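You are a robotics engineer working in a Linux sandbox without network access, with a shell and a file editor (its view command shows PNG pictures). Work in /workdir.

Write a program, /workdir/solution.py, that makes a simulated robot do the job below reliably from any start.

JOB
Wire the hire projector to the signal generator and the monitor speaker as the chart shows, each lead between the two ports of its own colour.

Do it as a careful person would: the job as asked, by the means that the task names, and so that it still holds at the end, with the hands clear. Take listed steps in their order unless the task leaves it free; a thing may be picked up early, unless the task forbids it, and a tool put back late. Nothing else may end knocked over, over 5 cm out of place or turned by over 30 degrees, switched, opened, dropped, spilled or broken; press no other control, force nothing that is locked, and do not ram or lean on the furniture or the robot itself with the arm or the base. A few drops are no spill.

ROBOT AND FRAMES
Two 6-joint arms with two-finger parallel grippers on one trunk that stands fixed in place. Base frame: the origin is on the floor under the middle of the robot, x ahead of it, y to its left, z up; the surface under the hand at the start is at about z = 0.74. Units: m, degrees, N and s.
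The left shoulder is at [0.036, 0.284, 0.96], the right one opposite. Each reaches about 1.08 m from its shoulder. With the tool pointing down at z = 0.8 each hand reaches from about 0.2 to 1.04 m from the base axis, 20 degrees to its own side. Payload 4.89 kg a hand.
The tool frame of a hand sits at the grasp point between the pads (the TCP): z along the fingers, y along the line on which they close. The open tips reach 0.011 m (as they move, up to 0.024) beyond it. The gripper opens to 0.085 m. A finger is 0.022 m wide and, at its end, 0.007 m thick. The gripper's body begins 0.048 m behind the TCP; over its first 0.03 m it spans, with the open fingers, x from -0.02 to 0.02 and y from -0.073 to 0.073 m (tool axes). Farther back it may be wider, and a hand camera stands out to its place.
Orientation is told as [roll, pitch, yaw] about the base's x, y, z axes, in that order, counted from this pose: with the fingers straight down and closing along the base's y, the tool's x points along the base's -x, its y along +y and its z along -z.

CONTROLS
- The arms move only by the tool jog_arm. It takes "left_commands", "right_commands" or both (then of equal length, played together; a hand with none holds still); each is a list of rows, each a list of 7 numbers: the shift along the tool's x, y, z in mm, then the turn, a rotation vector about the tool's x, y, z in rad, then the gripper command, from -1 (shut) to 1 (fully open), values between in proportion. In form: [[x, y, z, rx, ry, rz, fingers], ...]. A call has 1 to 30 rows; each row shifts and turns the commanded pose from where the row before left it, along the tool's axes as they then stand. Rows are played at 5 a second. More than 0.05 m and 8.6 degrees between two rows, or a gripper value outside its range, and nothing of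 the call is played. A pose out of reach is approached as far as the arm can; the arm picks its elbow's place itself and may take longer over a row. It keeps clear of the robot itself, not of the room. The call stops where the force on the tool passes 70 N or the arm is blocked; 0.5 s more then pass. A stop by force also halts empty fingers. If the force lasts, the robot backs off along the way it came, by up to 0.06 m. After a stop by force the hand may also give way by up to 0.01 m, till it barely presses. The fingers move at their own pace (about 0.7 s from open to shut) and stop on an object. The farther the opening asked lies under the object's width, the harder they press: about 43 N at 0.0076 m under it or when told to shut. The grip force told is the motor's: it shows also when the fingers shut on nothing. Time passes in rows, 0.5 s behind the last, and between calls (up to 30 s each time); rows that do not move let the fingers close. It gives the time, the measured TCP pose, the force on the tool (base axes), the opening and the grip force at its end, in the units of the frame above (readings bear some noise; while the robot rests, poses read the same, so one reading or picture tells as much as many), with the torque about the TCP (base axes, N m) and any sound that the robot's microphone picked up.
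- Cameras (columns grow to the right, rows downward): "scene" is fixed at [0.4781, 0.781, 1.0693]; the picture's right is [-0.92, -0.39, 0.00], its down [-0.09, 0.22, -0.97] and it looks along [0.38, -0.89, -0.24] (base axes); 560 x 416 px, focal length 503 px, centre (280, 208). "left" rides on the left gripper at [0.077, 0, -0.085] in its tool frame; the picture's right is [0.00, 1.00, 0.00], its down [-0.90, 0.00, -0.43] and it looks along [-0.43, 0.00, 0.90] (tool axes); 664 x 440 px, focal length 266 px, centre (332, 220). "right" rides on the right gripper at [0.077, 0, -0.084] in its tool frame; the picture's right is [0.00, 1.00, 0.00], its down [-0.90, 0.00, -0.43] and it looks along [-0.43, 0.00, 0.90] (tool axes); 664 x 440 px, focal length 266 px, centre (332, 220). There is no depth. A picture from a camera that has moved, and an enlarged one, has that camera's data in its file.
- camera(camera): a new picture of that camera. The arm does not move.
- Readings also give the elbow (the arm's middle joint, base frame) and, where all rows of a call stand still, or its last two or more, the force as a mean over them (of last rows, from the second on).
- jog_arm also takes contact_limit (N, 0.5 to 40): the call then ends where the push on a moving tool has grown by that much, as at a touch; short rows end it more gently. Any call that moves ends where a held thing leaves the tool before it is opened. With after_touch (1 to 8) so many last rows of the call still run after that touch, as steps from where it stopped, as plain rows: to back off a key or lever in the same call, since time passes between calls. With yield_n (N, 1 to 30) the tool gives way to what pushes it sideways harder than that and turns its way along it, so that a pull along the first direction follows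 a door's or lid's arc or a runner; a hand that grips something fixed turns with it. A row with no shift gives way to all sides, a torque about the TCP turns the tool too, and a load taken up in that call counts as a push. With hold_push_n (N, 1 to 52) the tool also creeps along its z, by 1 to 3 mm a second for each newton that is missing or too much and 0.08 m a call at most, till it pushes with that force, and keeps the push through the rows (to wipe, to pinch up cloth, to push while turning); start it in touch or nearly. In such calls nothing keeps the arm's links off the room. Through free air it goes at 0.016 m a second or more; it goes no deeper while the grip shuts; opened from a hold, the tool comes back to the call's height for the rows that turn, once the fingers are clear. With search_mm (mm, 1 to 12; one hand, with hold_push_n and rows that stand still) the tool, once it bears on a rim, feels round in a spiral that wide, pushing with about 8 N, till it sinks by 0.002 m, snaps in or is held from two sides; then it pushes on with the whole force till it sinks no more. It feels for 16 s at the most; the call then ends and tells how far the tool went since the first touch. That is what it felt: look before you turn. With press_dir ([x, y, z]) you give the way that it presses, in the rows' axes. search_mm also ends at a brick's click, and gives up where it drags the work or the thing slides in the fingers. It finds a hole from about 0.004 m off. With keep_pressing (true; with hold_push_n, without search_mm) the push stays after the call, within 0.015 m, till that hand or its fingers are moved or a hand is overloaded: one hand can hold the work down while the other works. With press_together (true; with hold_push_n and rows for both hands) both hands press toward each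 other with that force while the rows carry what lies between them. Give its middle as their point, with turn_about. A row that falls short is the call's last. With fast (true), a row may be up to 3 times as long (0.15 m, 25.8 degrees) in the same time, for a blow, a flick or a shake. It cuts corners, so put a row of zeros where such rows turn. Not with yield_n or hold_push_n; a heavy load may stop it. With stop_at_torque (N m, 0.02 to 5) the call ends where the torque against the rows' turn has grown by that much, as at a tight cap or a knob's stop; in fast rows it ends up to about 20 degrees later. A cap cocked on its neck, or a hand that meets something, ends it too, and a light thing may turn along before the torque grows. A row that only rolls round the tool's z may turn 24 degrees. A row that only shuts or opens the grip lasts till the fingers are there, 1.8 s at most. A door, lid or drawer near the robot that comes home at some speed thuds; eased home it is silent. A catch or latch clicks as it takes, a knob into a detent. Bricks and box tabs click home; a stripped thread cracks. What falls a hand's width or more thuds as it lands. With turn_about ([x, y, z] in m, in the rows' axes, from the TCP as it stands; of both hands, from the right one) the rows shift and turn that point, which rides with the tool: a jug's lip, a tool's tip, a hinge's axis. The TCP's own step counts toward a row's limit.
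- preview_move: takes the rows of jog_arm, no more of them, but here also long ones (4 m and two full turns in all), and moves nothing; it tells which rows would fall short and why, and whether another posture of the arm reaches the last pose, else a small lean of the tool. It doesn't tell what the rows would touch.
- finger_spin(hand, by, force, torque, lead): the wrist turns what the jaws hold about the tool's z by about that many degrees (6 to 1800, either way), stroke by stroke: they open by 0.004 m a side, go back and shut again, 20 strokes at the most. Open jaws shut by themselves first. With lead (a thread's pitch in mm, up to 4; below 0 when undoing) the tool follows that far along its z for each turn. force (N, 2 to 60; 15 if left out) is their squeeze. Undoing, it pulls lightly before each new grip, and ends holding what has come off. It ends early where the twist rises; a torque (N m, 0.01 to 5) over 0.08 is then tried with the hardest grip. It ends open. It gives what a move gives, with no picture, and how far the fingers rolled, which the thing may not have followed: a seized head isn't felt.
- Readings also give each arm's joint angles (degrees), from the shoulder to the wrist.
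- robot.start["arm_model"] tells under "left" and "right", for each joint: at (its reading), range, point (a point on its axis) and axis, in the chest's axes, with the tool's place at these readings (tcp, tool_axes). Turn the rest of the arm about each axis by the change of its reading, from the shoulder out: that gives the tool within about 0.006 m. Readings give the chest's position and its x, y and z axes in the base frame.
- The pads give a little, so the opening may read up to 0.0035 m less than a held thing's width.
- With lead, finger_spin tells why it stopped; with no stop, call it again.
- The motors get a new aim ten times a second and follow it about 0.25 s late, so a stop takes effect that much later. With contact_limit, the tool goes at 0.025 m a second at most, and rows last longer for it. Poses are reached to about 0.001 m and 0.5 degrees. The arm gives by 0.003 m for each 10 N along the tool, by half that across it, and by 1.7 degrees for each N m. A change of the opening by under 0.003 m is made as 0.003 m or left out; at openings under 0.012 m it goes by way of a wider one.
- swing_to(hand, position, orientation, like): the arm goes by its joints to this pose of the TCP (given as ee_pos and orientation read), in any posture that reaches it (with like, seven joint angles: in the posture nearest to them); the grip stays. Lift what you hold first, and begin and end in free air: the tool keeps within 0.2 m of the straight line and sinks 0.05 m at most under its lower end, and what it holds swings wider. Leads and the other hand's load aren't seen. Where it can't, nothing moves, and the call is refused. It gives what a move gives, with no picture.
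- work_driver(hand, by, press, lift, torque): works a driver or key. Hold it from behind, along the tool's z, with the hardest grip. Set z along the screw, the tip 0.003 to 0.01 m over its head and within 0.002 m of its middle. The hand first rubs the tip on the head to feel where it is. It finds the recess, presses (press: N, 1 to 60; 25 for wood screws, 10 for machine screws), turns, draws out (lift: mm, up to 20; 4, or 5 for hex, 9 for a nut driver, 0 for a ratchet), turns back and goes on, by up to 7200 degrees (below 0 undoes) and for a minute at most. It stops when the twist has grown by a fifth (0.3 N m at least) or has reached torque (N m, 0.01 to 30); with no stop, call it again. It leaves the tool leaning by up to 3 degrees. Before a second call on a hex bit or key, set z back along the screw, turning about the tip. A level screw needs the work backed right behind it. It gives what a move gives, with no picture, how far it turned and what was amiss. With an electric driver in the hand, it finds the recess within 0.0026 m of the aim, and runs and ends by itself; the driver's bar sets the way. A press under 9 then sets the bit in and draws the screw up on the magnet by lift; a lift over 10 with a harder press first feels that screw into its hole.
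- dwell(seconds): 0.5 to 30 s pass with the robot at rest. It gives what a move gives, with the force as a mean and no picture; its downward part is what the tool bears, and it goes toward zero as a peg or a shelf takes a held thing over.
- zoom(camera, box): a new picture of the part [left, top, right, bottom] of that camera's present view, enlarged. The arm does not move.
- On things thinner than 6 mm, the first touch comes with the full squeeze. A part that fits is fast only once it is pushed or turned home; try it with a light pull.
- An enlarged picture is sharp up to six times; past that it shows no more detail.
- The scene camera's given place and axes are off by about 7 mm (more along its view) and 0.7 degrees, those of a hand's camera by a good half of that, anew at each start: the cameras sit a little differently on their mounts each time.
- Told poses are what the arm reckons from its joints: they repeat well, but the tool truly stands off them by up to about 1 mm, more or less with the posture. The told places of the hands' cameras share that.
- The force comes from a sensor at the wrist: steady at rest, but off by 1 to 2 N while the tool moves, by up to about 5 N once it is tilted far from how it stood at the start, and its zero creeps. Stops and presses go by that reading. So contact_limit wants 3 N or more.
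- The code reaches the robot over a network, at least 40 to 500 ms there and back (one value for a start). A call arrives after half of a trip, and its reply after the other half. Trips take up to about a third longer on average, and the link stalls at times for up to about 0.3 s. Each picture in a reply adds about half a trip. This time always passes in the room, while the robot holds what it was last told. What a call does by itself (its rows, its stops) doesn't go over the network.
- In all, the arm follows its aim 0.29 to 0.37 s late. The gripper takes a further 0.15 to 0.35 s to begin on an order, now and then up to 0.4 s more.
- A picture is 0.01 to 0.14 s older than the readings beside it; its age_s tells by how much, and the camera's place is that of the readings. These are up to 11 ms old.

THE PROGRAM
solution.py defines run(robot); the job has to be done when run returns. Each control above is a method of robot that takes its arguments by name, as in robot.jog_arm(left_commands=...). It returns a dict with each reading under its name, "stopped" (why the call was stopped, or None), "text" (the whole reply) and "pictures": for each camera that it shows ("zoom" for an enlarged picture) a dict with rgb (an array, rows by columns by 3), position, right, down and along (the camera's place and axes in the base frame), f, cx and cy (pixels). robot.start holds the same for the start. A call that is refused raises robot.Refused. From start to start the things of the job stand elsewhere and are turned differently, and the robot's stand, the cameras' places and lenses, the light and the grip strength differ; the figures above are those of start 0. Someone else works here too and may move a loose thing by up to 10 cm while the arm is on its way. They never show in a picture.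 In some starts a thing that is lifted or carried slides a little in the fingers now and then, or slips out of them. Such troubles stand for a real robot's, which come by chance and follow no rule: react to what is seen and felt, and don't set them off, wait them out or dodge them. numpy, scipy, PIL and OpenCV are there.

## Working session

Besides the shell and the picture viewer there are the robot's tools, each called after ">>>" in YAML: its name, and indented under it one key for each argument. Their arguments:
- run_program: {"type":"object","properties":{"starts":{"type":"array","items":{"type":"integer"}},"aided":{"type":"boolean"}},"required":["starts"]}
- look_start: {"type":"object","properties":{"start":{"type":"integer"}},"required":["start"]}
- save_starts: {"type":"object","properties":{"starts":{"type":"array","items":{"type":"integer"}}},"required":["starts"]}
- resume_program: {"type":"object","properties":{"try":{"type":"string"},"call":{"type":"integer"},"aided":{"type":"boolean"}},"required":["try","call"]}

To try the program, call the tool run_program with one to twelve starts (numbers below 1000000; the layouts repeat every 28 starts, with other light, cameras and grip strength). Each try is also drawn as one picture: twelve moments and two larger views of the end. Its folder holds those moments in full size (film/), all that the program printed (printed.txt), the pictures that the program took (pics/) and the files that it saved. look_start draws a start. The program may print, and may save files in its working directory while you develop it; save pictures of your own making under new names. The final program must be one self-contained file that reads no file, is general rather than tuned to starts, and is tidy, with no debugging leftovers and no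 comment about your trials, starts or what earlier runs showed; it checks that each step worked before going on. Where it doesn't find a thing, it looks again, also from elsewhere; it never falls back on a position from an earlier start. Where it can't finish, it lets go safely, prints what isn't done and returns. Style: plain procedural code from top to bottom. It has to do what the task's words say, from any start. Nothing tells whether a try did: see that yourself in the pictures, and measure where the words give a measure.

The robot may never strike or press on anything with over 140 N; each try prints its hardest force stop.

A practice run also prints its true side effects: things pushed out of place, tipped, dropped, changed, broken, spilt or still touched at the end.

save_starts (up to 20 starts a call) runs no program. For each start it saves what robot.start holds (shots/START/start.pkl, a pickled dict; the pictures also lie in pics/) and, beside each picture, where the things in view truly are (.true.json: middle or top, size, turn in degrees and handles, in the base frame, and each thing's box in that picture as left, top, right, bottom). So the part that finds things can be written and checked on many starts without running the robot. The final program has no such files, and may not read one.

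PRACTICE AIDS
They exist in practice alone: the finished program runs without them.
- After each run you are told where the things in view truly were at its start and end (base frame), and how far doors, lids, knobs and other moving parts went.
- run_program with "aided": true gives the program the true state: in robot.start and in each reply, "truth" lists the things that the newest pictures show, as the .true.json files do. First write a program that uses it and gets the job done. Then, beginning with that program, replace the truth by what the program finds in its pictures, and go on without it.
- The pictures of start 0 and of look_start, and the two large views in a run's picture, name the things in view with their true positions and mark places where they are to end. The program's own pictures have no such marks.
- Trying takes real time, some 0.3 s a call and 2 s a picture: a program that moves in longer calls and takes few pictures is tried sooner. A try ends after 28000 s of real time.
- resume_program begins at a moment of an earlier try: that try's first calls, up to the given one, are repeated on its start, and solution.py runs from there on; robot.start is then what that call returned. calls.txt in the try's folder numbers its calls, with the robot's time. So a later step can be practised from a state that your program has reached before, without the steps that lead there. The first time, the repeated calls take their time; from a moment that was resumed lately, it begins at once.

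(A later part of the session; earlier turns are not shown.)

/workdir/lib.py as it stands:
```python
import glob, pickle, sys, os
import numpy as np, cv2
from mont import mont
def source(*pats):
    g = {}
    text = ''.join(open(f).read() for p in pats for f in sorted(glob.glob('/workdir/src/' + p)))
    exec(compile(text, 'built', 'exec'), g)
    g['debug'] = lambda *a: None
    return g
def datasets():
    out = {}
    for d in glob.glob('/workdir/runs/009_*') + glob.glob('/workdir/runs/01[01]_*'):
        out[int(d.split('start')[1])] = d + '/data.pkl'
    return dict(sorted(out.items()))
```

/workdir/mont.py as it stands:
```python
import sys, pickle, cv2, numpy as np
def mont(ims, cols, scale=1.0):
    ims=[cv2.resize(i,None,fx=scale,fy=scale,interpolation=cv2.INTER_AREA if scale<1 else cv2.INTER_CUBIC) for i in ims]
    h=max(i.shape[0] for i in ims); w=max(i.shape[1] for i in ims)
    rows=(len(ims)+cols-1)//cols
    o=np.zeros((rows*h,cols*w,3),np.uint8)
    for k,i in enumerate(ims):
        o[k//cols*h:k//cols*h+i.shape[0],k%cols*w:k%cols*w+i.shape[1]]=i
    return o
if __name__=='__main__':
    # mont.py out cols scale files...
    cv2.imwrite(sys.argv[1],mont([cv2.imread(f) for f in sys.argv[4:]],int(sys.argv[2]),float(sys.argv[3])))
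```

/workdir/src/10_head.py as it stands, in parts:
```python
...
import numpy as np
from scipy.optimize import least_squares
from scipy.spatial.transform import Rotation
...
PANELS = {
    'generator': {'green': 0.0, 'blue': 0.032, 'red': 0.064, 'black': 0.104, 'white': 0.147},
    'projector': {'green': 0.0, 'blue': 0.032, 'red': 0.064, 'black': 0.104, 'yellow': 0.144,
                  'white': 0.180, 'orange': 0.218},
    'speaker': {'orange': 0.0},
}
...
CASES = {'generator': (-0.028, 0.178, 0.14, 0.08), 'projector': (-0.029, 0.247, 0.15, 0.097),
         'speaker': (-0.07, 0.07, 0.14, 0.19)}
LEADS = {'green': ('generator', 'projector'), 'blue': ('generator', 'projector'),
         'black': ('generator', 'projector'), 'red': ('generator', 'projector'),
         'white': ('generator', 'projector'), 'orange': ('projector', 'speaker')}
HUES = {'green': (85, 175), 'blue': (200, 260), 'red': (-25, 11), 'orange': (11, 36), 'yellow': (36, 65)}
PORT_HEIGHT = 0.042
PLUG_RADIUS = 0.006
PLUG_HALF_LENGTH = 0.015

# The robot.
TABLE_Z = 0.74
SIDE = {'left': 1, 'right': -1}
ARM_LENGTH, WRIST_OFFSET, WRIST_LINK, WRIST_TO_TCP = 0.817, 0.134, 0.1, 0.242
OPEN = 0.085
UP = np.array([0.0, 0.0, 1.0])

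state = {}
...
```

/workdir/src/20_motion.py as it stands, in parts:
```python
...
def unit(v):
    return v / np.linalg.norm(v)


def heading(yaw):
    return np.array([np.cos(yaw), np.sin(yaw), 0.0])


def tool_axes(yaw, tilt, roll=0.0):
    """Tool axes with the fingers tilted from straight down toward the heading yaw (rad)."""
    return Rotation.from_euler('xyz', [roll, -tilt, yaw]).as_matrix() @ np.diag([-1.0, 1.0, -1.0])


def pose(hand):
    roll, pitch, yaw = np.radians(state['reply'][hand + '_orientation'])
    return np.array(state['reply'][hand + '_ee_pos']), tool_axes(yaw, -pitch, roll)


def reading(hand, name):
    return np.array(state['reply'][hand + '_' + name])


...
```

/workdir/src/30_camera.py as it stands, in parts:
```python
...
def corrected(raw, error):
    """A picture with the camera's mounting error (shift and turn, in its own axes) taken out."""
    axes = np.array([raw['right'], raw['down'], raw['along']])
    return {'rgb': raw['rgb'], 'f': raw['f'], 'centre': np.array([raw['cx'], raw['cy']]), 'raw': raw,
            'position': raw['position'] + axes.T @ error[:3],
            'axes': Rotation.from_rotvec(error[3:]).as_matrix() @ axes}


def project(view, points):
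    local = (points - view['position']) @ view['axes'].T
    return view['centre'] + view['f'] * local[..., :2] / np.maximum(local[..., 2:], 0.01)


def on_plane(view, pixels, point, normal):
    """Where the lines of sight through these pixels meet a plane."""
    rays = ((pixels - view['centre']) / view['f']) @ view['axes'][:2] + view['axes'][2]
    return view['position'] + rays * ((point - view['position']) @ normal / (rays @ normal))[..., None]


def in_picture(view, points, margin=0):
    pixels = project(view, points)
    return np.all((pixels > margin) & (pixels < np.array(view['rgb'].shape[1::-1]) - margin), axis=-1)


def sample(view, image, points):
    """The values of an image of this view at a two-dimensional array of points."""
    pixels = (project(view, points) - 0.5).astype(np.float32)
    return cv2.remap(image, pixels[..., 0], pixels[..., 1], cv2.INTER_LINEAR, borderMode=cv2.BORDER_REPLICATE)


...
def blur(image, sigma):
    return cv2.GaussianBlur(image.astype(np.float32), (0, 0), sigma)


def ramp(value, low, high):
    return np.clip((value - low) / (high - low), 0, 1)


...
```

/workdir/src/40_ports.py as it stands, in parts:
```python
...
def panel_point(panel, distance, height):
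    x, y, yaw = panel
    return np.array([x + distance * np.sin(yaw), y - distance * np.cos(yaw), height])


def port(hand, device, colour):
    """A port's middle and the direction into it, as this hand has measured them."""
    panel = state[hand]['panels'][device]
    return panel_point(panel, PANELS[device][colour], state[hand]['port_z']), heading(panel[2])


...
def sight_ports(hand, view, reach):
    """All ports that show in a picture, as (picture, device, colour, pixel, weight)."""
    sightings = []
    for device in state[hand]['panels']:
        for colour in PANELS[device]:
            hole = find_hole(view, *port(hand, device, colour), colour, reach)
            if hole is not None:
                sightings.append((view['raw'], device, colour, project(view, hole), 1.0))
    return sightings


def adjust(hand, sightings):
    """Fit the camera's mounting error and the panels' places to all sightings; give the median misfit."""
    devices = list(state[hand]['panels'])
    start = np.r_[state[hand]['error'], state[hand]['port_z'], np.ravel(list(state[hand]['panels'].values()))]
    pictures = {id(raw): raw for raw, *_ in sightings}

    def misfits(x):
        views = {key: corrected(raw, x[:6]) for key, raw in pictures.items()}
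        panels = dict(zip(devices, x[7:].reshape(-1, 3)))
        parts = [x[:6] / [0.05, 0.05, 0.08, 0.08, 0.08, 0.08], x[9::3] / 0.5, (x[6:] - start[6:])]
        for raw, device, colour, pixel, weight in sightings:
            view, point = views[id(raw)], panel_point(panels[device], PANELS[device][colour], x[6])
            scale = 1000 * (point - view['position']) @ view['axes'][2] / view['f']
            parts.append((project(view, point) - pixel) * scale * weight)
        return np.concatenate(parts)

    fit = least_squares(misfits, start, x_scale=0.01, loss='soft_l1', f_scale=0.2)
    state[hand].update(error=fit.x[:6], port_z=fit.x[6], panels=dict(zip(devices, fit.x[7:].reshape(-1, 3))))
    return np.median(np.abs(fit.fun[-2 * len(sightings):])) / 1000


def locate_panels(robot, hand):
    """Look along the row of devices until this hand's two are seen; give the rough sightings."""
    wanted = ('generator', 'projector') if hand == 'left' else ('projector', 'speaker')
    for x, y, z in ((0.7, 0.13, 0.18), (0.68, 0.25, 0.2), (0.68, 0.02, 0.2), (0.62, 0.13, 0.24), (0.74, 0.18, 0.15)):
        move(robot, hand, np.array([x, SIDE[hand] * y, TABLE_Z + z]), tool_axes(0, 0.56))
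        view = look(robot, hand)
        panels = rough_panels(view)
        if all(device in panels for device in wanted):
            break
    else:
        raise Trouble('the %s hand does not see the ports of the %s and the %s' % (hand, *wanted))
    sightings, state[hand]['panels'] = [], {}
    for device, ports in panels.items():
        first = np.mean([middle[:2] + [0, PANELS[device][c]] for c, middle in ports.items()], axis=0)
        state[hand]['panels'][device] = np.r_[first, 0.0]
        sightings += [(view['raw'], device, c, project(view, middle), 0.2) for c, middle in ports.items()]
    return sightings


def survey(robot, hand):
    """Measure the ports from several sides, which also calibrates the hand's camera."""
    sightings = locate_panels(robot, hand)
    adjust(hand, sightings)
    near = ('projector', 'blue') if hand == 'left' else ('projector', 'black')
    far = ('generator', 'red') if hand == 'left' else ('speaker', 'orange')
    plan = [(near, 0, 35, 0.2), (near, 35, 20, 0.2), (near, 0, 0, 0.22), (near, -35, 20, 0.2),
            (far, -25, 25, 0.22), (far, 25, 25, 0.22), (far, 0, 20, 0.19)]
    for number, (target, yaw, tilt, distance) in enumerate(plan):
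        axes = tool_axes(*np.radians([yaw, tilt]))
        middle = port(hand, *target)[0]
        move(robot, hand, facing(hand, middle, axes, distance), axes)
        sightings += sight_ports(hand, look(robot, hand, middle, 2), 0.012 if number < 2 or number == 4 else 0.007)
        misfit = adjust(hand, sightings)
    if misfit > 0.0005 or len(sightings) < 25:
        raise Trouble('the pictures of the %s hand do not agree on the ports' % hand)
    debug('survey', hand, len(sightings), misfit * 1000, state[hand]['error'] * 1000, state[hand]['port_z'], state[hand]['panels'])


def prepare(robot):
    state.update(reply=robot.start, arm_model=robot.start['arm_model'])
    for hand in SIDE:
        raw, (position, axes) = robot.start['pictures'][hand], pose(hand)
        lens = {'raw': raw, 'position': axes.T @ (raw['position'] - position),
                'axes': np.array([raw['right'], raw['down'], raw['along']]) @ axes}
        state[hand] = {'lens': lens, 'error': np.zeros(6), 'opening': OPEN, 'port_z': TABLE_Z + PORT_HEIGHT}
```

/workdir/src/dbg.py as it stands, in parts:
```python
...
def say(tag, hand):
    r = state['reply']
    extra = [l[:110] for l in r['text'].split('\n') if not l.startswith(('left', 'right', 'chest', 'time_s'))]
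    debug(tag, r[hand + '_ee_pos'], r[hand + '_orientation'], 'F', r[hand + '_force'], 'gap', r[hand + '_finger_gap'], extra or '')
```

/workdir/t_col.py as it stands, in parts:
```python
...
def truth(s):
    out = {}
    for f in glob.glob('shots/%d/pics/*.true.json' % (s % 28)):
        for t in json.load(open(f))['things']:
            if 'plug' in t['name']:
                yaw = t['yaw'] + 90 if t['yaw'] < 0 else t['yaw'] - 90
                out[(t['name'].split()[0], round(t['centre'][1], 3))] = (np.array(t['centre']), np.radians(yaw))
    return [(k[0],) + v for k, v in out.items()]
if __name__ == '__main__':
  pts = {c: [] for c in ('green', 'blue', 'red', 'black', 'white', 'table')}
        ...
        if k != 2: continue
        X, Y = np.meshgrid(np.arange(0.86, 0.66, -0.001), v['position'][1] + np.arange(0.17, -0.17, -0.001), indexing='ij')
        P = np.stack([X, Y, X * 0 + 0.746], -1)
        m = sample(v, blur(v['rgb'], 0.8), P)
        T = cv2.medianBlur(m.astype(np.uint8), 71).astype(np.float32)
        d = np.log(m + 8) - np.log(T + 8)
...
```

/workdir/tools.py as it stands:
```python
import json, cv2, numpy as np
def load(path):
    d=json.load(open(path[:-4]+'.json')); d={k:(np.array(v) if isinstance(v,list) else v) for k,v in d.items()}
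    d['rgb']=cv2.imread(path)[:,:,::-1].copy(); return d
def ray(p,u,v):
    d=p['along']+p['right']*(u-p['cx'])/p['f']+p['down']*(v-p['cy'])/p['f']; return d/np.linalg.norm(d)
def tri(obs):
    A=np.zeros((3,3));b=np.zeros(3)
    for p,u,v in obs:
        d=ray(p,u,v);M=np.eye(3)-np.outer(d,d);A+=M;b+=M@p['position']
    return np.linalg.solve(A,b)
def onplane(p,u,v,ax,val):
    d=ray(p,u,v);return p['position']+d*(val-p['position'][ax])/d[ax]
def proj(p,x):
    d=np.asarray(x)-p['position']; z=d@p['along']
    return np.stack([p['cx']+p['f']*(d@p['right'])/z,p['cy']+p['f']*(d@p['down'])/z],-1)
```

View /workdir/v/a.png

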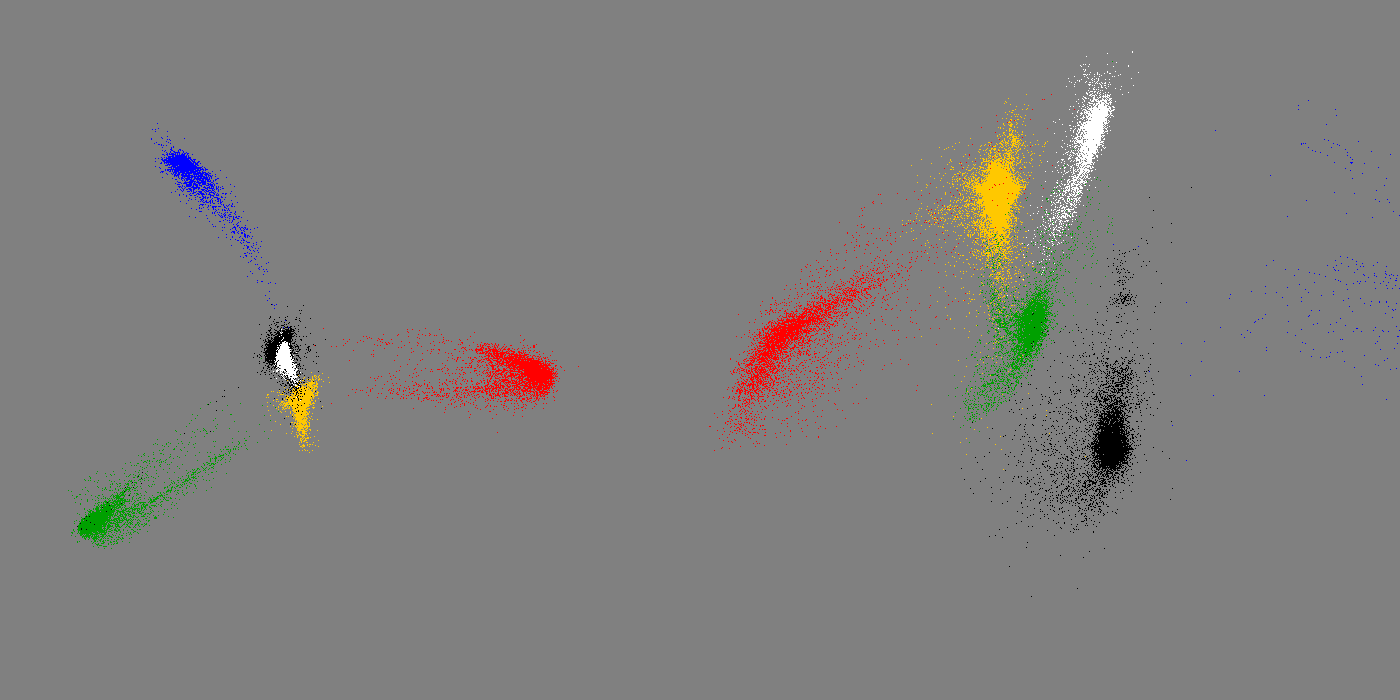

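```bash
cd /workdir; python - <<'EOF'
import re
s = open('src/10_head.py').read()
s = s.replace("""PORT_HEIGHT = 0.042
PLUG_RADIUS = 0.006
PLUG_HALF_LENGTH = 0.015
""", """# How the leads' log(red / green) and log(blue / green) differ from those of the table top.
TINTS = {'green': (-0.92, -0.4), 'blue': (-0.52, 0.77), 'red': (1.04, 0.09), 'orange': (0.62, -0.55)}
PORT_HEIGHT = 0.042
PLUG_RADIUS = 0.006
PLUG_HALF_LENGTH = 0.015
PLUG_WIDTH = dict.fromkeys(LEADS, 0.012) | {'black': 0.021}
PIN_LENGTH = dict.fromkeys(LEADS, 0.012) | {'black': 0.009}
""")
s = s.replace("OPEN = 0.085\n", "OPEN = 0.085\nCELL = 0.001\n")
s = s.replace("from scipy.optimize import least_squares", "from scipy.ndimage import map_coordinates\nfrom scipy.optimize import least_squares, minimize")
open('src/10_head.py', 'w').write(s)
EOF
cat > src/50_plugs.py <<'EOF'
# ---------------------------------------------------------------- finding the plugs

def box_corners(middle, inward, depth, across, height):
    """The corners of a box, given by its ranges along a level direction, to the right of it and upward."""
    return np.array([middle + a * inward + b * np.cross(inward, UP) + c * UP
                     for a in depth for b in across for c in height])


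def case_corners(hand, device):
    left, right, depth, height = CASES[device]
    panel = state[hand]['panels'][device]
    return box_corners(panel_point(panel, 0, TABLE_Z), heading(panel[2]), (-0.003, depth), (left, right), (0, height))


def seated_corners(hand, device, colour):
    half = PLUG_WIDTH[colour] / 2 + 0.002
    return box_corners(*port(hand, device, colour), (-0.042, 0), (-half, half), (-0.008, 0.008))


def table_map(hand, view):
    """The picture redrawn on the table top, with a layer for each lead that tells where it shows."""
    level = UP * (TABLE_Z + PLUG_RADIUS)
    size = np.array(view['rgb'].shape[1::-1])
    outline = on_plane(view, size * np.array([[0, 0], [1, 0], [1, 1], [0, 1]]), level, UP)[:, :2]
    low = np.maximum(outline.min(0), view['position'][:2] - [0.2, 0.4])
    high = np.minimum(outline.max(0), view['position'][:2] + [0.33, 0.4])
    x, y = np.meshgrid(*[np.arange(a, b, CELL) for a, b in zip(low, high)], indexing='ij')
    points = np.stack([x, y, np.full(x.shape, level[2])], axis=-1)
    hidden = np.zeros(view['rgb'].shape[:2], np.uint8)
    solids = [case_corners(hand, device) for device in state[hand]['panels']]
    solids += [seated_corners(hand, *end) for end in state['seated'] if end[0] in state[hand]['panels']]
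    for corners in solids + finger_corners(hand):
        cv2.fillConvexPoly(hidden, cv2.convexHull(project(view, corners).astype(np.int32)), 1)
    seen = in_picture(view, points, 1) & (sample(view, hidden, points) == 0)

    light = np.log(sample(view, blur(view['rgb'], 0.4 * CELL * view['f'] / 0.28), points) + 8)
    tone = np.stack([light.mean(2), light[..., 0] - light[..., 1], light[..., 2] - light[..., 1]], axis=-1)
    usual = np.median(tone[seen], axis=0)
    bare = (seen & (np.linalg.norm((tone - usual) / [0.6, 0.08, 0.08], axis=-1) < 1))[..., None]
    tone -= (blur(tone * bare, 18) + 0.01 * usual) / (blur(bare, 18)[..., None] + 0.01)
    brightness, tint = tone[..., 0], tone[..., 1:]
    strength = np.linalg.norm(tint, axis=-1) + 1e-6
    layers = {}
    for colour, full in TINTS.items():
        share = tint @ full / np.dot(full, full)
        layers[colour] = ramp(share, 0.3, 0.6) * ramp(tint @ unit(np.array(full)) / strength, 0.85, 0.93)
    grey = ramp(tint[..., 1] - 0.5 * tint[..., 0], 0.05, 0.13)
    plain = 1 - ramp(strength, 0.3, 0.4)
    layers['white'] = plain * grey * ramp(brightness, -0.4, -0.2)
    layers['black'] = plain * ramp(-brightness + 0.4 * grey, 0.8, 1.1)
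    layers = {colour: (layer * seen).astype(np.float32) for colour, layer in layers.items()}
    return {'origin': low, 'seen': seen.astype(np.float32), 'layers': layers, 'any': np.minimum(sum(layers.values()), 1)}


def finger_corners(hand):
    """A box around the fingers, which hide what lies behind them."""
    position, axes = pose(hand)
    half = float(reading(hand, 'finger_gap')) / 2
    boxes = []
    for side in (-1, 1):
        tip = [(x, side * (half + y), 0.023 - 0.25 * half) for x in (-0.013, 0.013) for y in (-0.001, 0.009)]
        root = [(x, side * y, -0.05) for x in (-0.02, 0.02) for y in (0, 0.075)]
        boxes.append(position + np.array(tip + root) @ axes.T)
    return boxes


def patch(table, layer, place, along, across, outside=0.0):
    """A layer's values on a grid laid out from a place (x, y, yaw), ahead of it and to its left."""
    a, b = np.meshgrid(along, across, indexing='ij')
    x = place[0] + a * np.cos(place[2]) - b * np.sin(place[2]) - table['origin'][0]
    y = place[1] + a * np.sin(place[2]) + b * np.cos(place[2]) - table['origin'][1]
    return map_coordinates(layer, [x / CELL, y / CELL], order=1, cval=outside)


def span(low, high):
    return np.arange(low, high + 0.0005, 0.001)


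def plug_fit(table, colour, place):
    """How well a plug's outline fits at a place, from 0 to 1: a full body with nothing of its colour around."""
    half = PLUG_WIDTH[colour] / 2
    along, across = span(-0.034, 0.034), span(-half - 0.0045, half + 0.0045)
    own, others = [patch(table, layer, place, along, across) for layer in (table['layers'][colour], table['any'])]
    a, b = np.meshgrid(along, np.abs(across), indexing='ij')
    body = (np.abs(a) < PLUG_HALF_LENGTH) & (b < half)
    sides = (np.abs(a) < PLUG_HALF_LENGTH) & (b > half)
    ends = (np.abs(np.abs(a) - PLUG_HALF_LENGTH - 0.003) < 0.0025) & (b < half) & (b > np.where(a < 0, 0.004, 0.002))
    tail, nose = [(b < 0.002) & (side * a > PLUG_HALF_LENGTH + 0.001) for side in (-1, 1)]
    filled = 0.55 * own + 0.45 * others
    return (filled[body].mean() - 0.7 * own[sides].mean() - 0.5 * own[ends].mean()
            + 0.2 * (filled[tail].mean() - own[nose].mean() - 1))


def find_plugs(table, colour):
    """The loose plugs of one colour as places (x, y, yaw of the body), the best fit first."""
    thick = blur(table['layers'][colour], 0.35 * PLUG_WIDTH[colour] / CELL)
    found = []
    for _ in range(6):
        i, j = np.unravel_index(thick.argmax(), thick.shape)
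        if thick[i, j] < 0.45:
            break
        cv2.circle(thick, (int(j), int(i)), 14, 0, -1)
        x, y = table['origin'] + CELL * np.array([i, j])
        trials = [np.array([x + a * np.cos(yaw), y + a * np.sin(yaw), yaw])
                  for yaw in np.radians(np.arange(-180, 180, 15)) for a in (-0.007, 0, 0.007)]
        place = max(trials, key=lambda trial: plug_fit(table, colour, trial))
        simplex = place + np.vstack([np.zeros(3), np.diag([0.002, 0.002, 0.12])])
        fit = minimize(lambda trial: -plug_fit(table, colour, trial), place, method='Nelder-Mead',
                       options={'initial_simplex': simplex, 'xatol': 0.001, 'fatol': 0.001})
        found.append((-fit.fun, fit.x))
    plugs = []
    for score, place in sorted(found, key=lambda pair: -pair[0]):
        if score > MINFIT and all(np.linalg.norm(place[:2] - other[:2]) > 0.012 for other in plugs):
            plugs.append(place)
    return plugs


MINFIT = 0.1
EOF
cat > t_find.py <<'EOF'
from lib import *
import time
from t_col import truth
G = source('[1-5]0_*.py'); globals().update(G)
def setup(D, h, v):
    state.clear(); state.update(left=D['left'], right=D['right'], seated=set())
    R = tool_axes(0, 0); p = v['position'] - R @ D[h]['lens']['position']
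    state['reply'] = {h + '_ee_pos': p, h + '_orientation': [0, 0, 0], h + '_finger_gap': 0.085}
PAL = dict(green=(0, 200, 0), blue=(255, 60, 0), red=(0, 0, 255), black=(255, 0, 255), white=(255, 255, 255), orange=(0, 150, 255))
def draw(T):
    im = sum(T['layers'][c][..., None] * np.array(PAL[c]) for c in PAL) + (1 - T['seen'])[..., None] * 60
    return np.clip(im, 0, 255).astype(np.uint8)[::-1, ::-1].copy()
if __name__ == '__main__':
    good, bad, miss, ims = [], [], [], []
    t0 = time.time(); n = 0
    for s, f in datasets().items():
        D = pickle.load(open(f, 'rb')); tr = truth(s)
        for i, (h, k, v) in enumerate(D['views']):
            if k != int(sys.argv[1]): continue
            setup(D, h, v); T = table_map(h, v); n += 1
            if s in (32, 42, 54) and i // 2 in (1, 3): ims.append(draw(T))
            for c in LEADS:
                ps = find_plugs(T, c); used = set()
                for p in ps:
                    sc = plug_fit(T, c, p)
                    if c == 'orange': good.append((s, c, sc, 0, 0, 0)); continue
                    m = [(j, t) for j, t in enumerate(tr) if t[0] == c and np.linalg.norm(t[1][:2] - p[:2]) < 0.008]
                    if m:
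                        j, t = m[0]; used.add(j); e = heading(t[2]); d = np.r_[p[:2], 0.746] - t[1]
                        good.append((s, c, sc, d @ e * 1000 + 1, d @ np.cross(UP, e) * 1000, (np.degrees(p[2] - t[2]) + 180) % 360 - 180))
                    else: bad.append((s, i, c, round(sc, 2), p.round(3)))
                for j, t in enumerate(tr):
                    if t[0] == c and j not in used and patch(T, T['seen'], np.r_[t[1][:2], t[2]], span(-0.03, 0.03), span(-0.015, 0.015)).min() > 0.5: miss.append((s, i, c, t[1]))
    print('time/view', (time.time() - t0) / n)
    for c in LEADS:
        A = np.array([g[2:] for g in good if g[1] == c]); print(c, len(A), np.percentile(A, [0, 5, 50, 95, 100], axis=0).T.round(1 + 1).tolist())
    print('bad', len(bad), sorted(bad, key=lambda b: -b[3])[:12]); print('miss', miss[:10])
    print('low', [(g[0], g[1], round(g[2], 2)) for g in sorted(good, key=lambda g: g[2])[:15]])
    cv2.imwrite('v/a.png', mont(ims, 2, 1.6 if sys.argv[1] == '2' else 1))
EOF
python t_find.py 2 | sed 's/np.float64//g;s/np.float32//g'
```

```text
time/view 0.5962665966578893
green 122 [[0.56, 0.79, 0.88, 0.91, 0.92], [-2.33, -2.07, -0.86, 1.24, 2.16], [-2.37, -1.63, -0.18, 1.3, 2.05], [-5.68, -0.88, 0.01, 0.72, 1.44]]
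blue 76 [[0.35, 0.59, 0.88, 0.93, 0.93], [-2.68, -2.32, -0.82, 1.53, 4.36], [-4.65, -1.61, -0.26, 1.9, 2.33], [-164.21, -0.78, 0.07, 1.24, 49.51]]
black 121 [[0.28, 0.53, 0.77, 0.89, 0.93], [-3.33, -0.09, 1.35, 3.64, 8.31], [-6.98, -2.23, -0.1, 1.58, 2.45], [-172.54, -4.78, -0.87, 1.46, 130.81]]
red 150 [[0.37, 0.67, 0.85, 0.91, 0.92], [-3.16, -2.13, -0.59, 1.31, 5.4], [-2.76, -1.53, -0.01, 1.38, 3.15], [-13.73, -1.17, 0.1, 1.47, 176.07]]
white 129 [[0.29, 0.63, 0.83, 0.88, 0.88], [-2.36, -2.15, -0.54, 1.69, 5.58], [-2.17, -1.19, 0.36, 2.12, 2.62], [-179.58, -0.89, 0.19, 1.98, 175.3]]
orange 128 [[0.31, 0.41, 0.87, 0.92, 0.94], [0.0, 0.0, 0.0, 0.0, 0.0], [0.0, 0.0, 0.0, 0.0, 0.0], [0.0, 0.0, 0.0, 0.0, 0.0]]
bad 184 [(32, 9, 'white', (0.68), array([ 0.902, -0.666, -0.168])), (51, 1, 'black', (0.65), array([ 0.837,  0.149, -0.337])), (30, 5, 'black', (0.63), array([ 0.896,  0.117, -2.534])), (40, 5, 'black', (0.62), array([ 0.892,  0.121, -2.656])), (52, 5, 'black', (0.62), array([ 0.898,  0.122, -2.631])), (28, 5, 'black', (0.61), array([ 0.899,  0.122, -2.669])), (43, 5, 'black', (0.61), array([ 0.898,  0.121, -2.649])), (45, 5, 'black', (0.61), array([ 0.897,  0.123, -2.554])), (33, 5, 'black', (0.6), array([ 0.896,  0.121, -2.561])), (29, 5, 'black', (0.59), array([ 0.891,  0.119, -2.859])), (55, 5, 'black', (0.59), array([ 0.893,  0.219, -2.657])), (48, 5, 'black', (0.58), array([ 0.888,  0.216, -2.799]))]
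miss [(42, 3, 'black', array([0.76 , 0.132, 0.746])), (51, 3, 'black', array([0.828, 0.152, 0.746]))]
low [(54, 'black', (0.28)), (53, 'white', (0.29)), (33, 'orange', (0.31)), (54, 'blue', (0.35)), (37, 'blue', (0.35)), (53, 'blue', (0.36)), (30, 'white', (0.36)), (45, 'red', (0.37)), (45, 'white', (0.39)), (38, 'orange', (0.39)), (33, 'orange', (0.39)), (36, 'orange', (0.41)), (32, 'orange', (0.41)), (34, 'orange', (0.41)), (53, 'orange', (0.41))]
```

View /workdir/v/a.png

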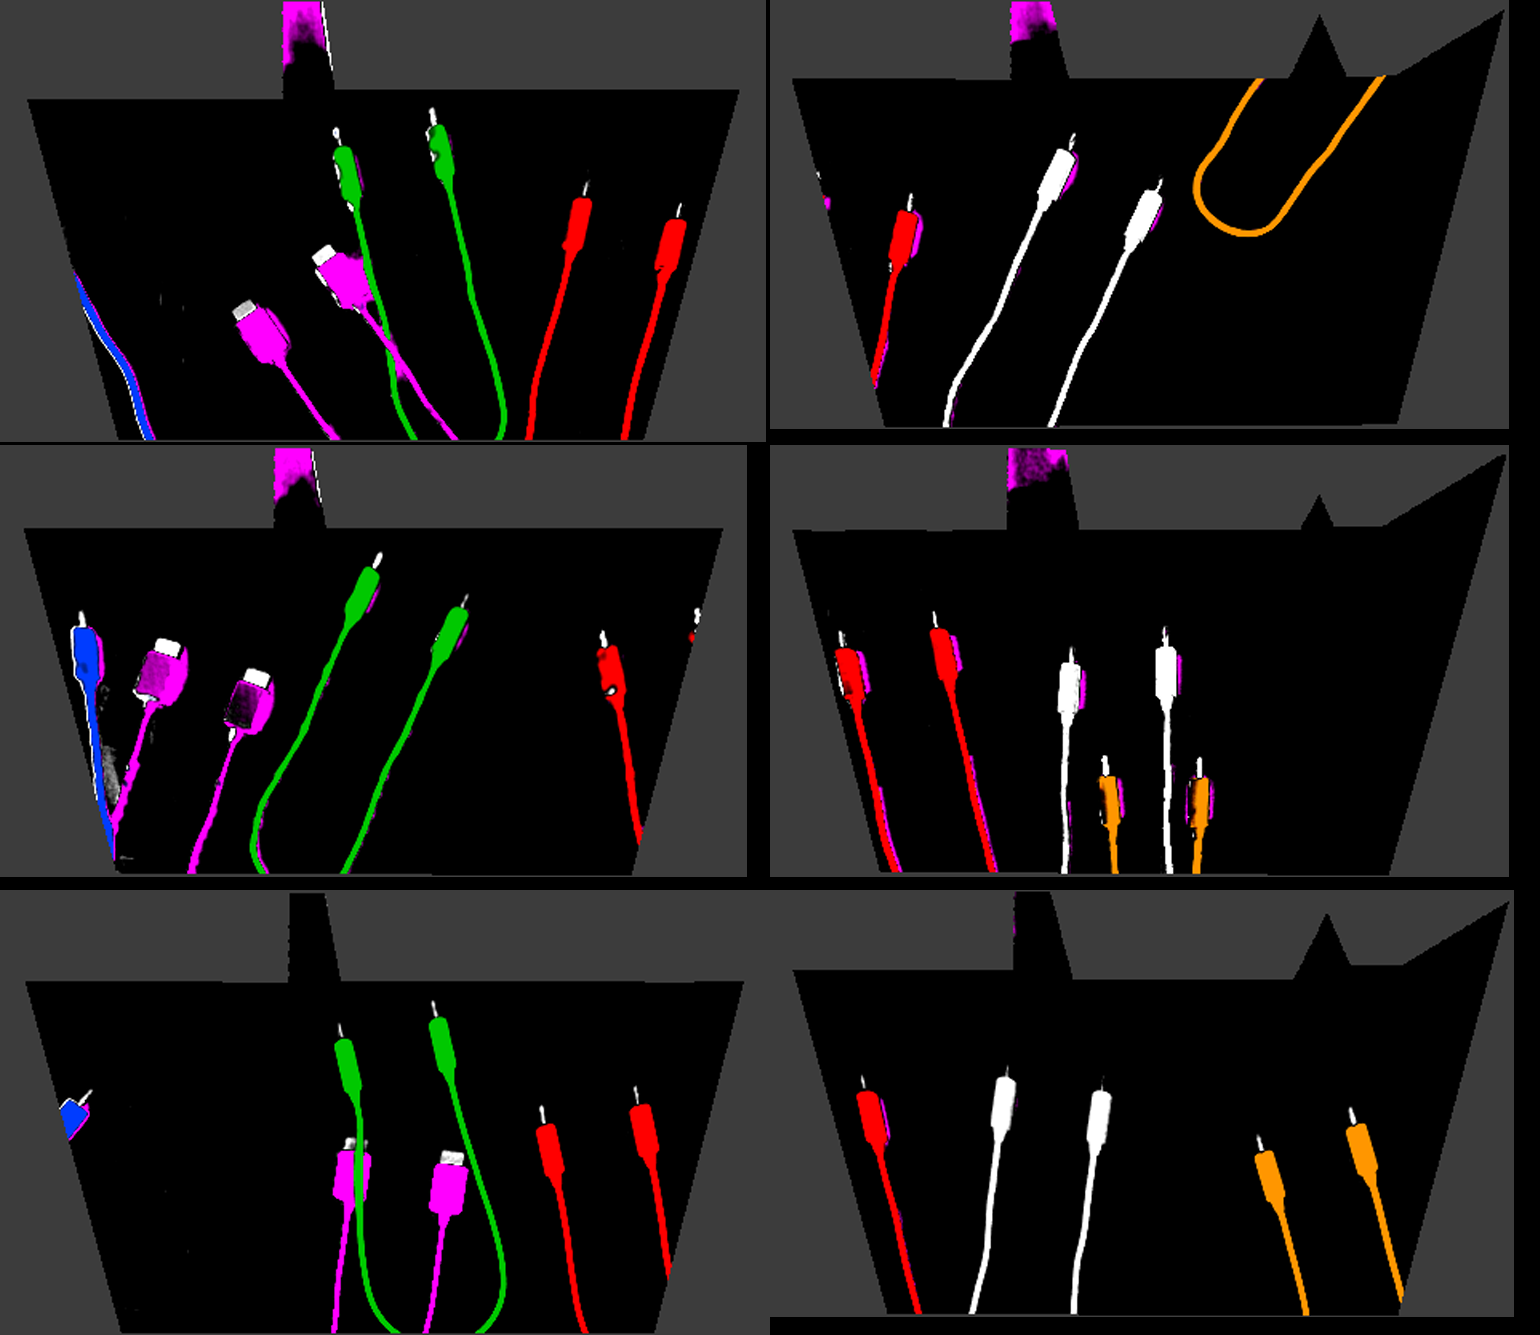

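```bash
cd /workdir; cat > t_blk.py <<'EOF'
from t_find import *
ims = []
for s in (32, 33, 34, 42, 51, 41):
    D = pickle.load(open(datasets()[s], 'rb')); tr = [t for t in truth(s) if t[0] == 'black']
    c = np.mean([t[1] for t in tr], axis=0)
    h, k, v = D['views'][3]
    X, Y = np.meshgrid(c[0] + np.arange(0.05, -0.07, -0.0005), c[1] + np.arange(0.06, -0.07, -0.0005), indexing='ij')
    P = np.stack([X, Y, X * 0 + 0.746], -1)
    m = sample(v, blur(v['rgb'], 0.8), P)
    col = [np.clip(m[:, :, ::-1] * 1.5, 0, 255).astype(np.uint8)]
    for off in (8, 0.5, -4):
        d = np.log(np.maximum(m + off, 1)); d -= np.median(d.reshape(-1, 3), axis=0)
        n = d[..., 2] - d[..., 1] - 0.5 * (d[..., 0] - d[..., 1])
        col.append(cv2.applyColorMap((np.clip((n + 0.1) / 0.4, 0, 1) * 255).astype(np.uint8), cv2.COLORMAP_JET))
    ims.append(np.vstack(col))
cv2.imwrite('v/a.png', np.hstack(ims))
EOF
python t_blk.py
```

```text
(no output)
```

View /workdir/v/a.png

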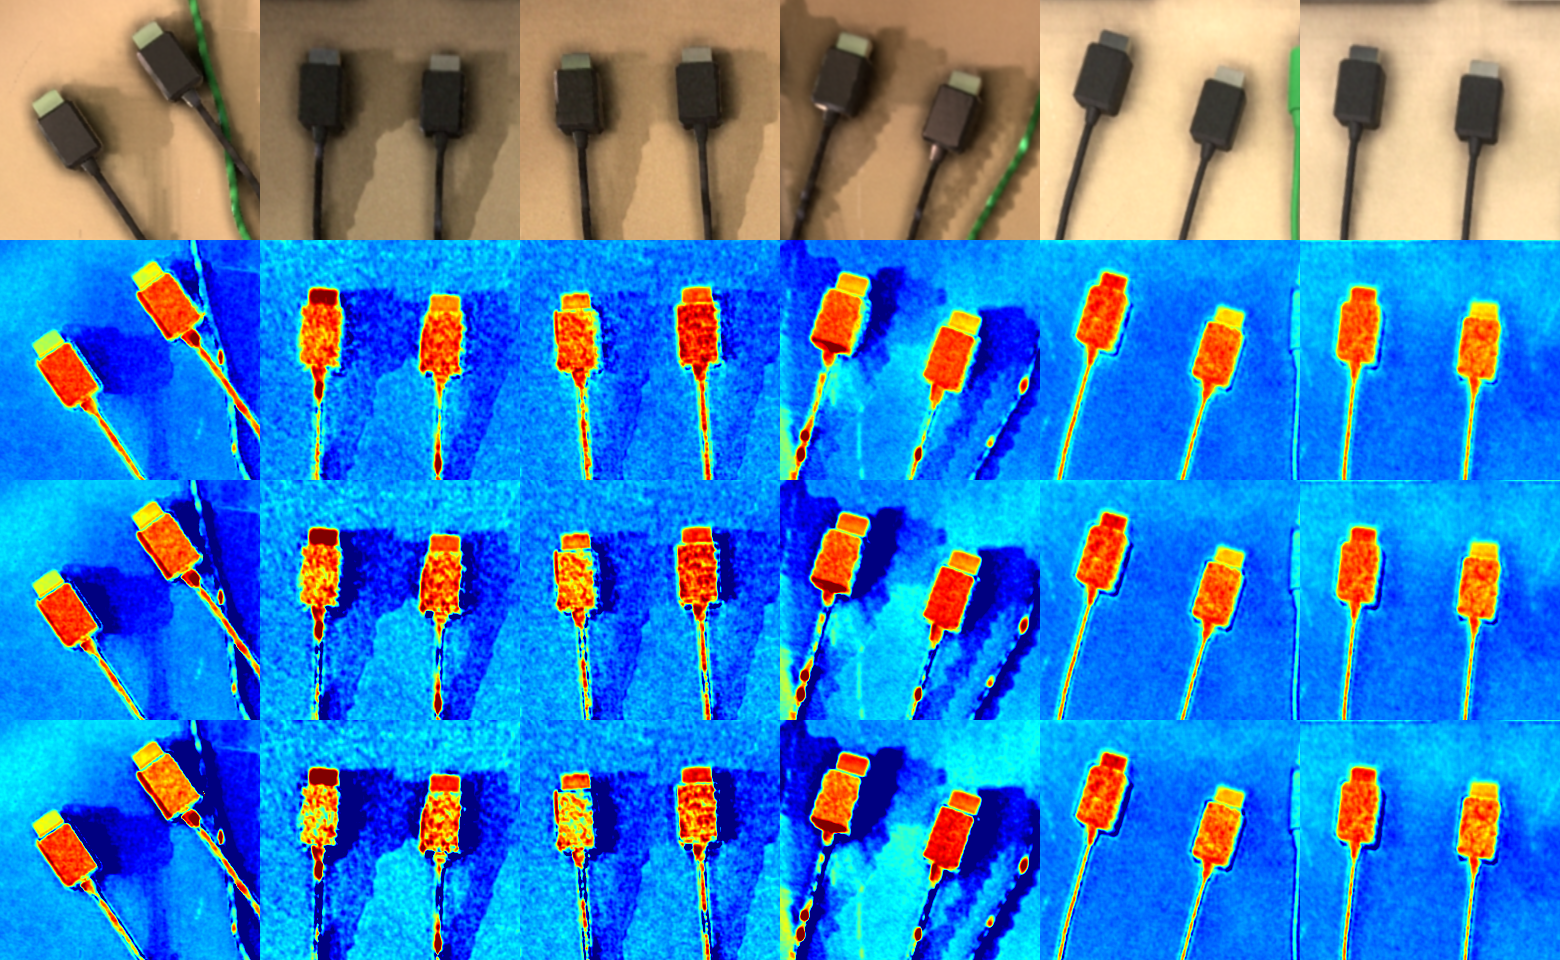

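```bash
cd /workdir; python - <<'EOF'
s = open('src/40_ports.py').read()
s = s.replace('''    """A port's middle and the direction into it, as this hand has measured them."""
    panel = state[hand]['panels'][device]
    return panel_point(panel, PANELS[device][colour], state[hand]['port_z']), heading(panel[2])''',
'''    """A port's middle and the direction into it."""
    panel = state['panels'][device]
    return panel_point(panel, PANELS[device][colour], state['port_z']), heading(panel[2])''')
s = s.replace("def port(hand, device, colour)", "def port(device, colour)").replace("port(hand, ", "port(")
s = s.replace("for device in state[hand]['panels']:\n        for colour", "for device in NEAR_DEVICES[hand]:\n        for colour")
s = s.replace("devices = list(state[hand]['panels'])", "devices = NEAR_DEVICES[hand]")
s = s.replace("state[hand]['port_z'], np.ravel(list(state[hand]['panels'].values()))]", "state['port_z'], np.ravel([state['panels'][device] for device in devices])]")
s = s.replace("    state[hand].update(error=fit.x[:6], port_z=fit.x[6], panels=dict(zip(devices, fit.x[7:].reshape(-1, 3))))\n",
 "    state[hand]['error'], state['port_z'] = fit.x[:6], fit.x[6]\n    state['panels'].update(zip(devices, fit.x[7:].reshape(-1, 3)))\n")
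s = s.replace("    wanted = ('generator', 'projector') if hand == 'left' else ('projector', 'speaker')\n", "    wanted = NEAR_DEVICES[hand]\n")
s = s.replace("""    sightings, state[hand]['panels'] = [], {}
    for device, ports in panels.items():
""", """    sightings = []
    for device in wanted:
        ports = panels[device]
""")
s = s.replace("state[hand]['panels'][device] = np.r_[first, 0.0]", "state['panels'][device] = np.r_[first, 0.0]")
s = s.replace("state[hand]['port_z'], state[hand]['panels'])", "state['port_z'], state['panels'])")
s = s.replace("state.update(reply=robot.start, arm_model=robot.start['arm_model'])", "state.update(reply=robot.start, arm_model=robot.start['arm_model'], panels={}, port_z=TABLE_Z + PORT_HEIGHT,\n                 seated=set(), loose={colour: [] for colour in LEADS})")
s = s.replace(", 'port_z': TABLE_Z + PORT_HEIGHT}", "}")
open('src/40_ports.py', 'w').write(s)
s = open('src/10_head.py').read()
s = s.replace("ARM_LENGTH, WRIST", "NEAR_DEVICES = {'left': ('generator', 'projector'), 'right': ('projector', 'speaker')}\nARM_LENGTH, WRIST")
open('src/10_head.py', 'w').write(s)
s = open('src/50_plugs.py').read()
s = s.replace("case_corners(hand, device)", "case_corners(device)").replace("seated_corners(hand, device, colour)", "seated_corners(device, colour)")
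s = s.replace("state[hand]['panels'][device]", "state['panels'][device]").replace("port(hand, ", "port(")
s = s.replace("""    solids = [case_corners(device) for device in state[hand]['panels']]
    solids += [seated_corners(hand, *end) for end in state['seated'] if end[0] in state[hand]['panels']]
""", """    solids = [case_corners(device) for device in PANELS] + [seated_corners(*end) for end in state['seated']]
""")
s = s.replace("""    grey = ramp(tint[..., 1] - 0.5 * tint[..., 0], 0.05, 0.13)
    plain = 1 - ramp(strength, 0.3, 0.4)
    layers['white'] = plain * grey * ramp(brightness, -0.4, -0.2)
    layers['black'] = plain * ramp(-brightness + 0.4 * grey, 0.8, 1.1)
""", """    grey = (1 - ramp(strength, 0.3, 0.4)) * ramp(tint[..., 1] - 0.5 * tint[..., 0] + 0.03 * np.minimum(brightness, 0), 0.05, 0.12)
    layers['white'] = grey * ramp(brightness, -0.4, -0.2)
    layers['black'] = grey - layers['white']
""")
a = s.index("def plug_fit"); b = s.index("def find_plugs")
s = s[:a] + '''def plug_fit(table, colour, place):
    """How well a plug's outline fits at a place, up to 1: body, pin and cable, and none of its colour around."""
    half, front = PLUG_WIDTH[colour] / 2, PLUG_HALF_LENGTH
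    along, across = span(-0.0345, 0.0345), span(-half - 0.0045, half + 0.0045)
    own, anything = [patch(table, layer, place, along, across) for layer in (table['layers'][colour], table['any'])]
    a, b = np.meshgrid(along, np.abs(across), indexing='ij')
    body = (np.abs(a) < front) & (b < half)
    sides = (np.abs(a) < front) & (b > half)
    shoulders = (np.abs(np.abs(a) - front - 0.003) < 0.003) & (b < half) & (b > np.where(a < 0, 0.004, half - 0.003))
    tail, beyond = (b < 0.002) & (a < -front), (b < 0.002) & (a > front + PIN_LENGTH[colour] + 0.001)
    filled = 0.55 * own + 0.45 * anything
    return (filled[body].mean() - 0.7 * own[sides].mean() - 0.5 * own[shoulders].mean()
            + 0.3 * (filled[tail].mean() - own[beyond].mean() - 1))


''' + s[b:]
s = s.replace("        found.append((-fit.fun, fit.x))", "        if patch(table, table['seen'], fit.x, span(-0.03, 0.02), span(-0.01, 0.01)).mean() > 0.85:\n            found.append((-fit.fun, fit.x))")
open('src/50_plugs.py', 'w').write(s)
s = open('t_find.py').read()
s = s.replace("seated=set())", "seated=set(), panels={**D['right']['panels'], **D['left']['panels'], 'speaker': D['right']['panels']['speaker']}, port_z=D[h]['port_z'])")
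open('t_find.py', 'w').write(s)
EOF
cat > t_case.py <<'EOF'
from t_find import *
import tools
D = pickle.load(open(datasets()[43], 'rb')); ims = []
fs = sorted(glob.glob('runs/010_start43/pics/*_left.png')) + sorted(glob.glob('runs/010_start43/pics/*_right.png'))
fl = [f for f in fs if '_left' in f]; fr = [f for f in fs if '_right' in f]
for f in (fl[1], fl[2], fr[1], fr[-1]):
    h = 'left' if '_left' in f else 'right'
    v = corrected(tools.load(f), D[h]['error']); setup(D, h, v); im = cv2.resize(v['rgb'][:, :, ::-1], None, fx=1.2, fy=1.2)
    for d in PANELS:
        p = (project(v, case_corners(d)) * 1.2).astype(int)
        for i in range(8):
            for j in (1, 2, 4):
                if not i & j: cv2.line(im, tuple(p[i]), tuple(p[i | j]), (0, 255, 255), 1)
    ims.append(im)
cv2.imwrite('v/b.png', mont(ims, 2))
EOF
python t_case.py; python t_find.py 2 | sed 's/np.float64//g;s/np.float32//g'
```

```text
time/view 0.5989937101091657
green 120 [[0.55, 0.77, 0.86, 0.89, 0.91], [-2.86, -2.61, -1.28, 0.65, 1.52], [-2.38, -1.56, -0.16, 1.33, 2.04], [-2.69, -0.54, 0.11, 0.74, 1.74]]
blue 72 [[0.51, 0.74, 0.87, 0.91, 0.92], [-3.18, -2.65, -1.19, 0.71, 0.83], [-1.64, -1.09, -0.09, 1.83, 2.33], [-175.12, -0.55, 0.12, 1.16, 1.9]]
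black 119 [[0.5, 0.73, 0.82, 0.86, 0.88], [-1.28, -0.22, 1.06, 3.1, 3.8], [-3.13, -2.15, 0.18, 2.39, 3.48], [-3.37, -2.89, -0.71, 1.53, 177.01]]
red 143 [[0.47, 0.72, 0.84, 0.9, 0.91], [-4.48, -2.53, -1.06, 0.23, 1.45], [-2.53, -1.42, -0.03, 1.28, 1.83], [-172.02, -0.98, 0.05, 0.92, 176.38]]
white 124 [[0.5, 0.67, 0.85, 0.89, 0.91], [-3.81, -2.43, -1.09, 0.63, 1.98], [-1.96, -1.23, 0.32, 1.85, 2.47], [-177.47, -1.04, 0.24, 1.95, 177.97]]
orange 112 [[0.4, 0.44, 0.86, 0.91, 0.92], [0.0, 0.0, 0.0, 0.0, 0.0], [0.0, 0.0, 0.0, 0.0, 0.0], [0.0, 0.0, 0.0, 0.0, 0.0]]
bad 87 [(38, 1, 'blue', (0.52), array([ 0.805,  0.401, -2.884])), (46, 9, 'white', (0.52), array([ 0.793, -0.246, -2.647])), (34, 5, 'green', (0.49), array([ 0.766, -0.082, -2.887])), (35, 1, 'green', (0.49), array([ 0.817,  0.059, -3.068])), (46, 7, 'white', (0.49), array([ 0.791, -0.247, -2.663])), (50, 3, 'blue', (0.49), array([ 0.703,  0.048, -2.912])), (33, 3, 'blue', (0.48), array([0.746, 0.232, 2.945])), (33, 9, 'white', (0.48), array([ 0.737, -0.274,  2.823])), (52, 1, 'blue', (0.48), array([0.745, 0.318, 2.874])), (42, 5, 'green', (0.47), array([0.793, 0.009, 2.605])), (28, 3, 'green', (0.46), array([ 0.795,  0.031, -3.142])), (40, 7, 'white', (0.46), array([ 0.794, -0.2  ,  2.628]))]
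miss []
low [(32, 'orange', (0.4)), (43, 'orange', (0.41)), (33, 'orange', (0.41)), (34, 'orange', (0.41)), (38, 'orange', (0.42)), (50, 'orange', (0.44)), (53, 'orange', (0.45)), (39, 'red', (0.47)), (40, 'red', (0.48)), (32, 'black', (0.5)), (41, 'white', (0.5)), (34, 'blue', (0.51)), (31, 'red', (0.51)), (46, 'white', (0.51)), (42, 'orange', (0.51))]
```

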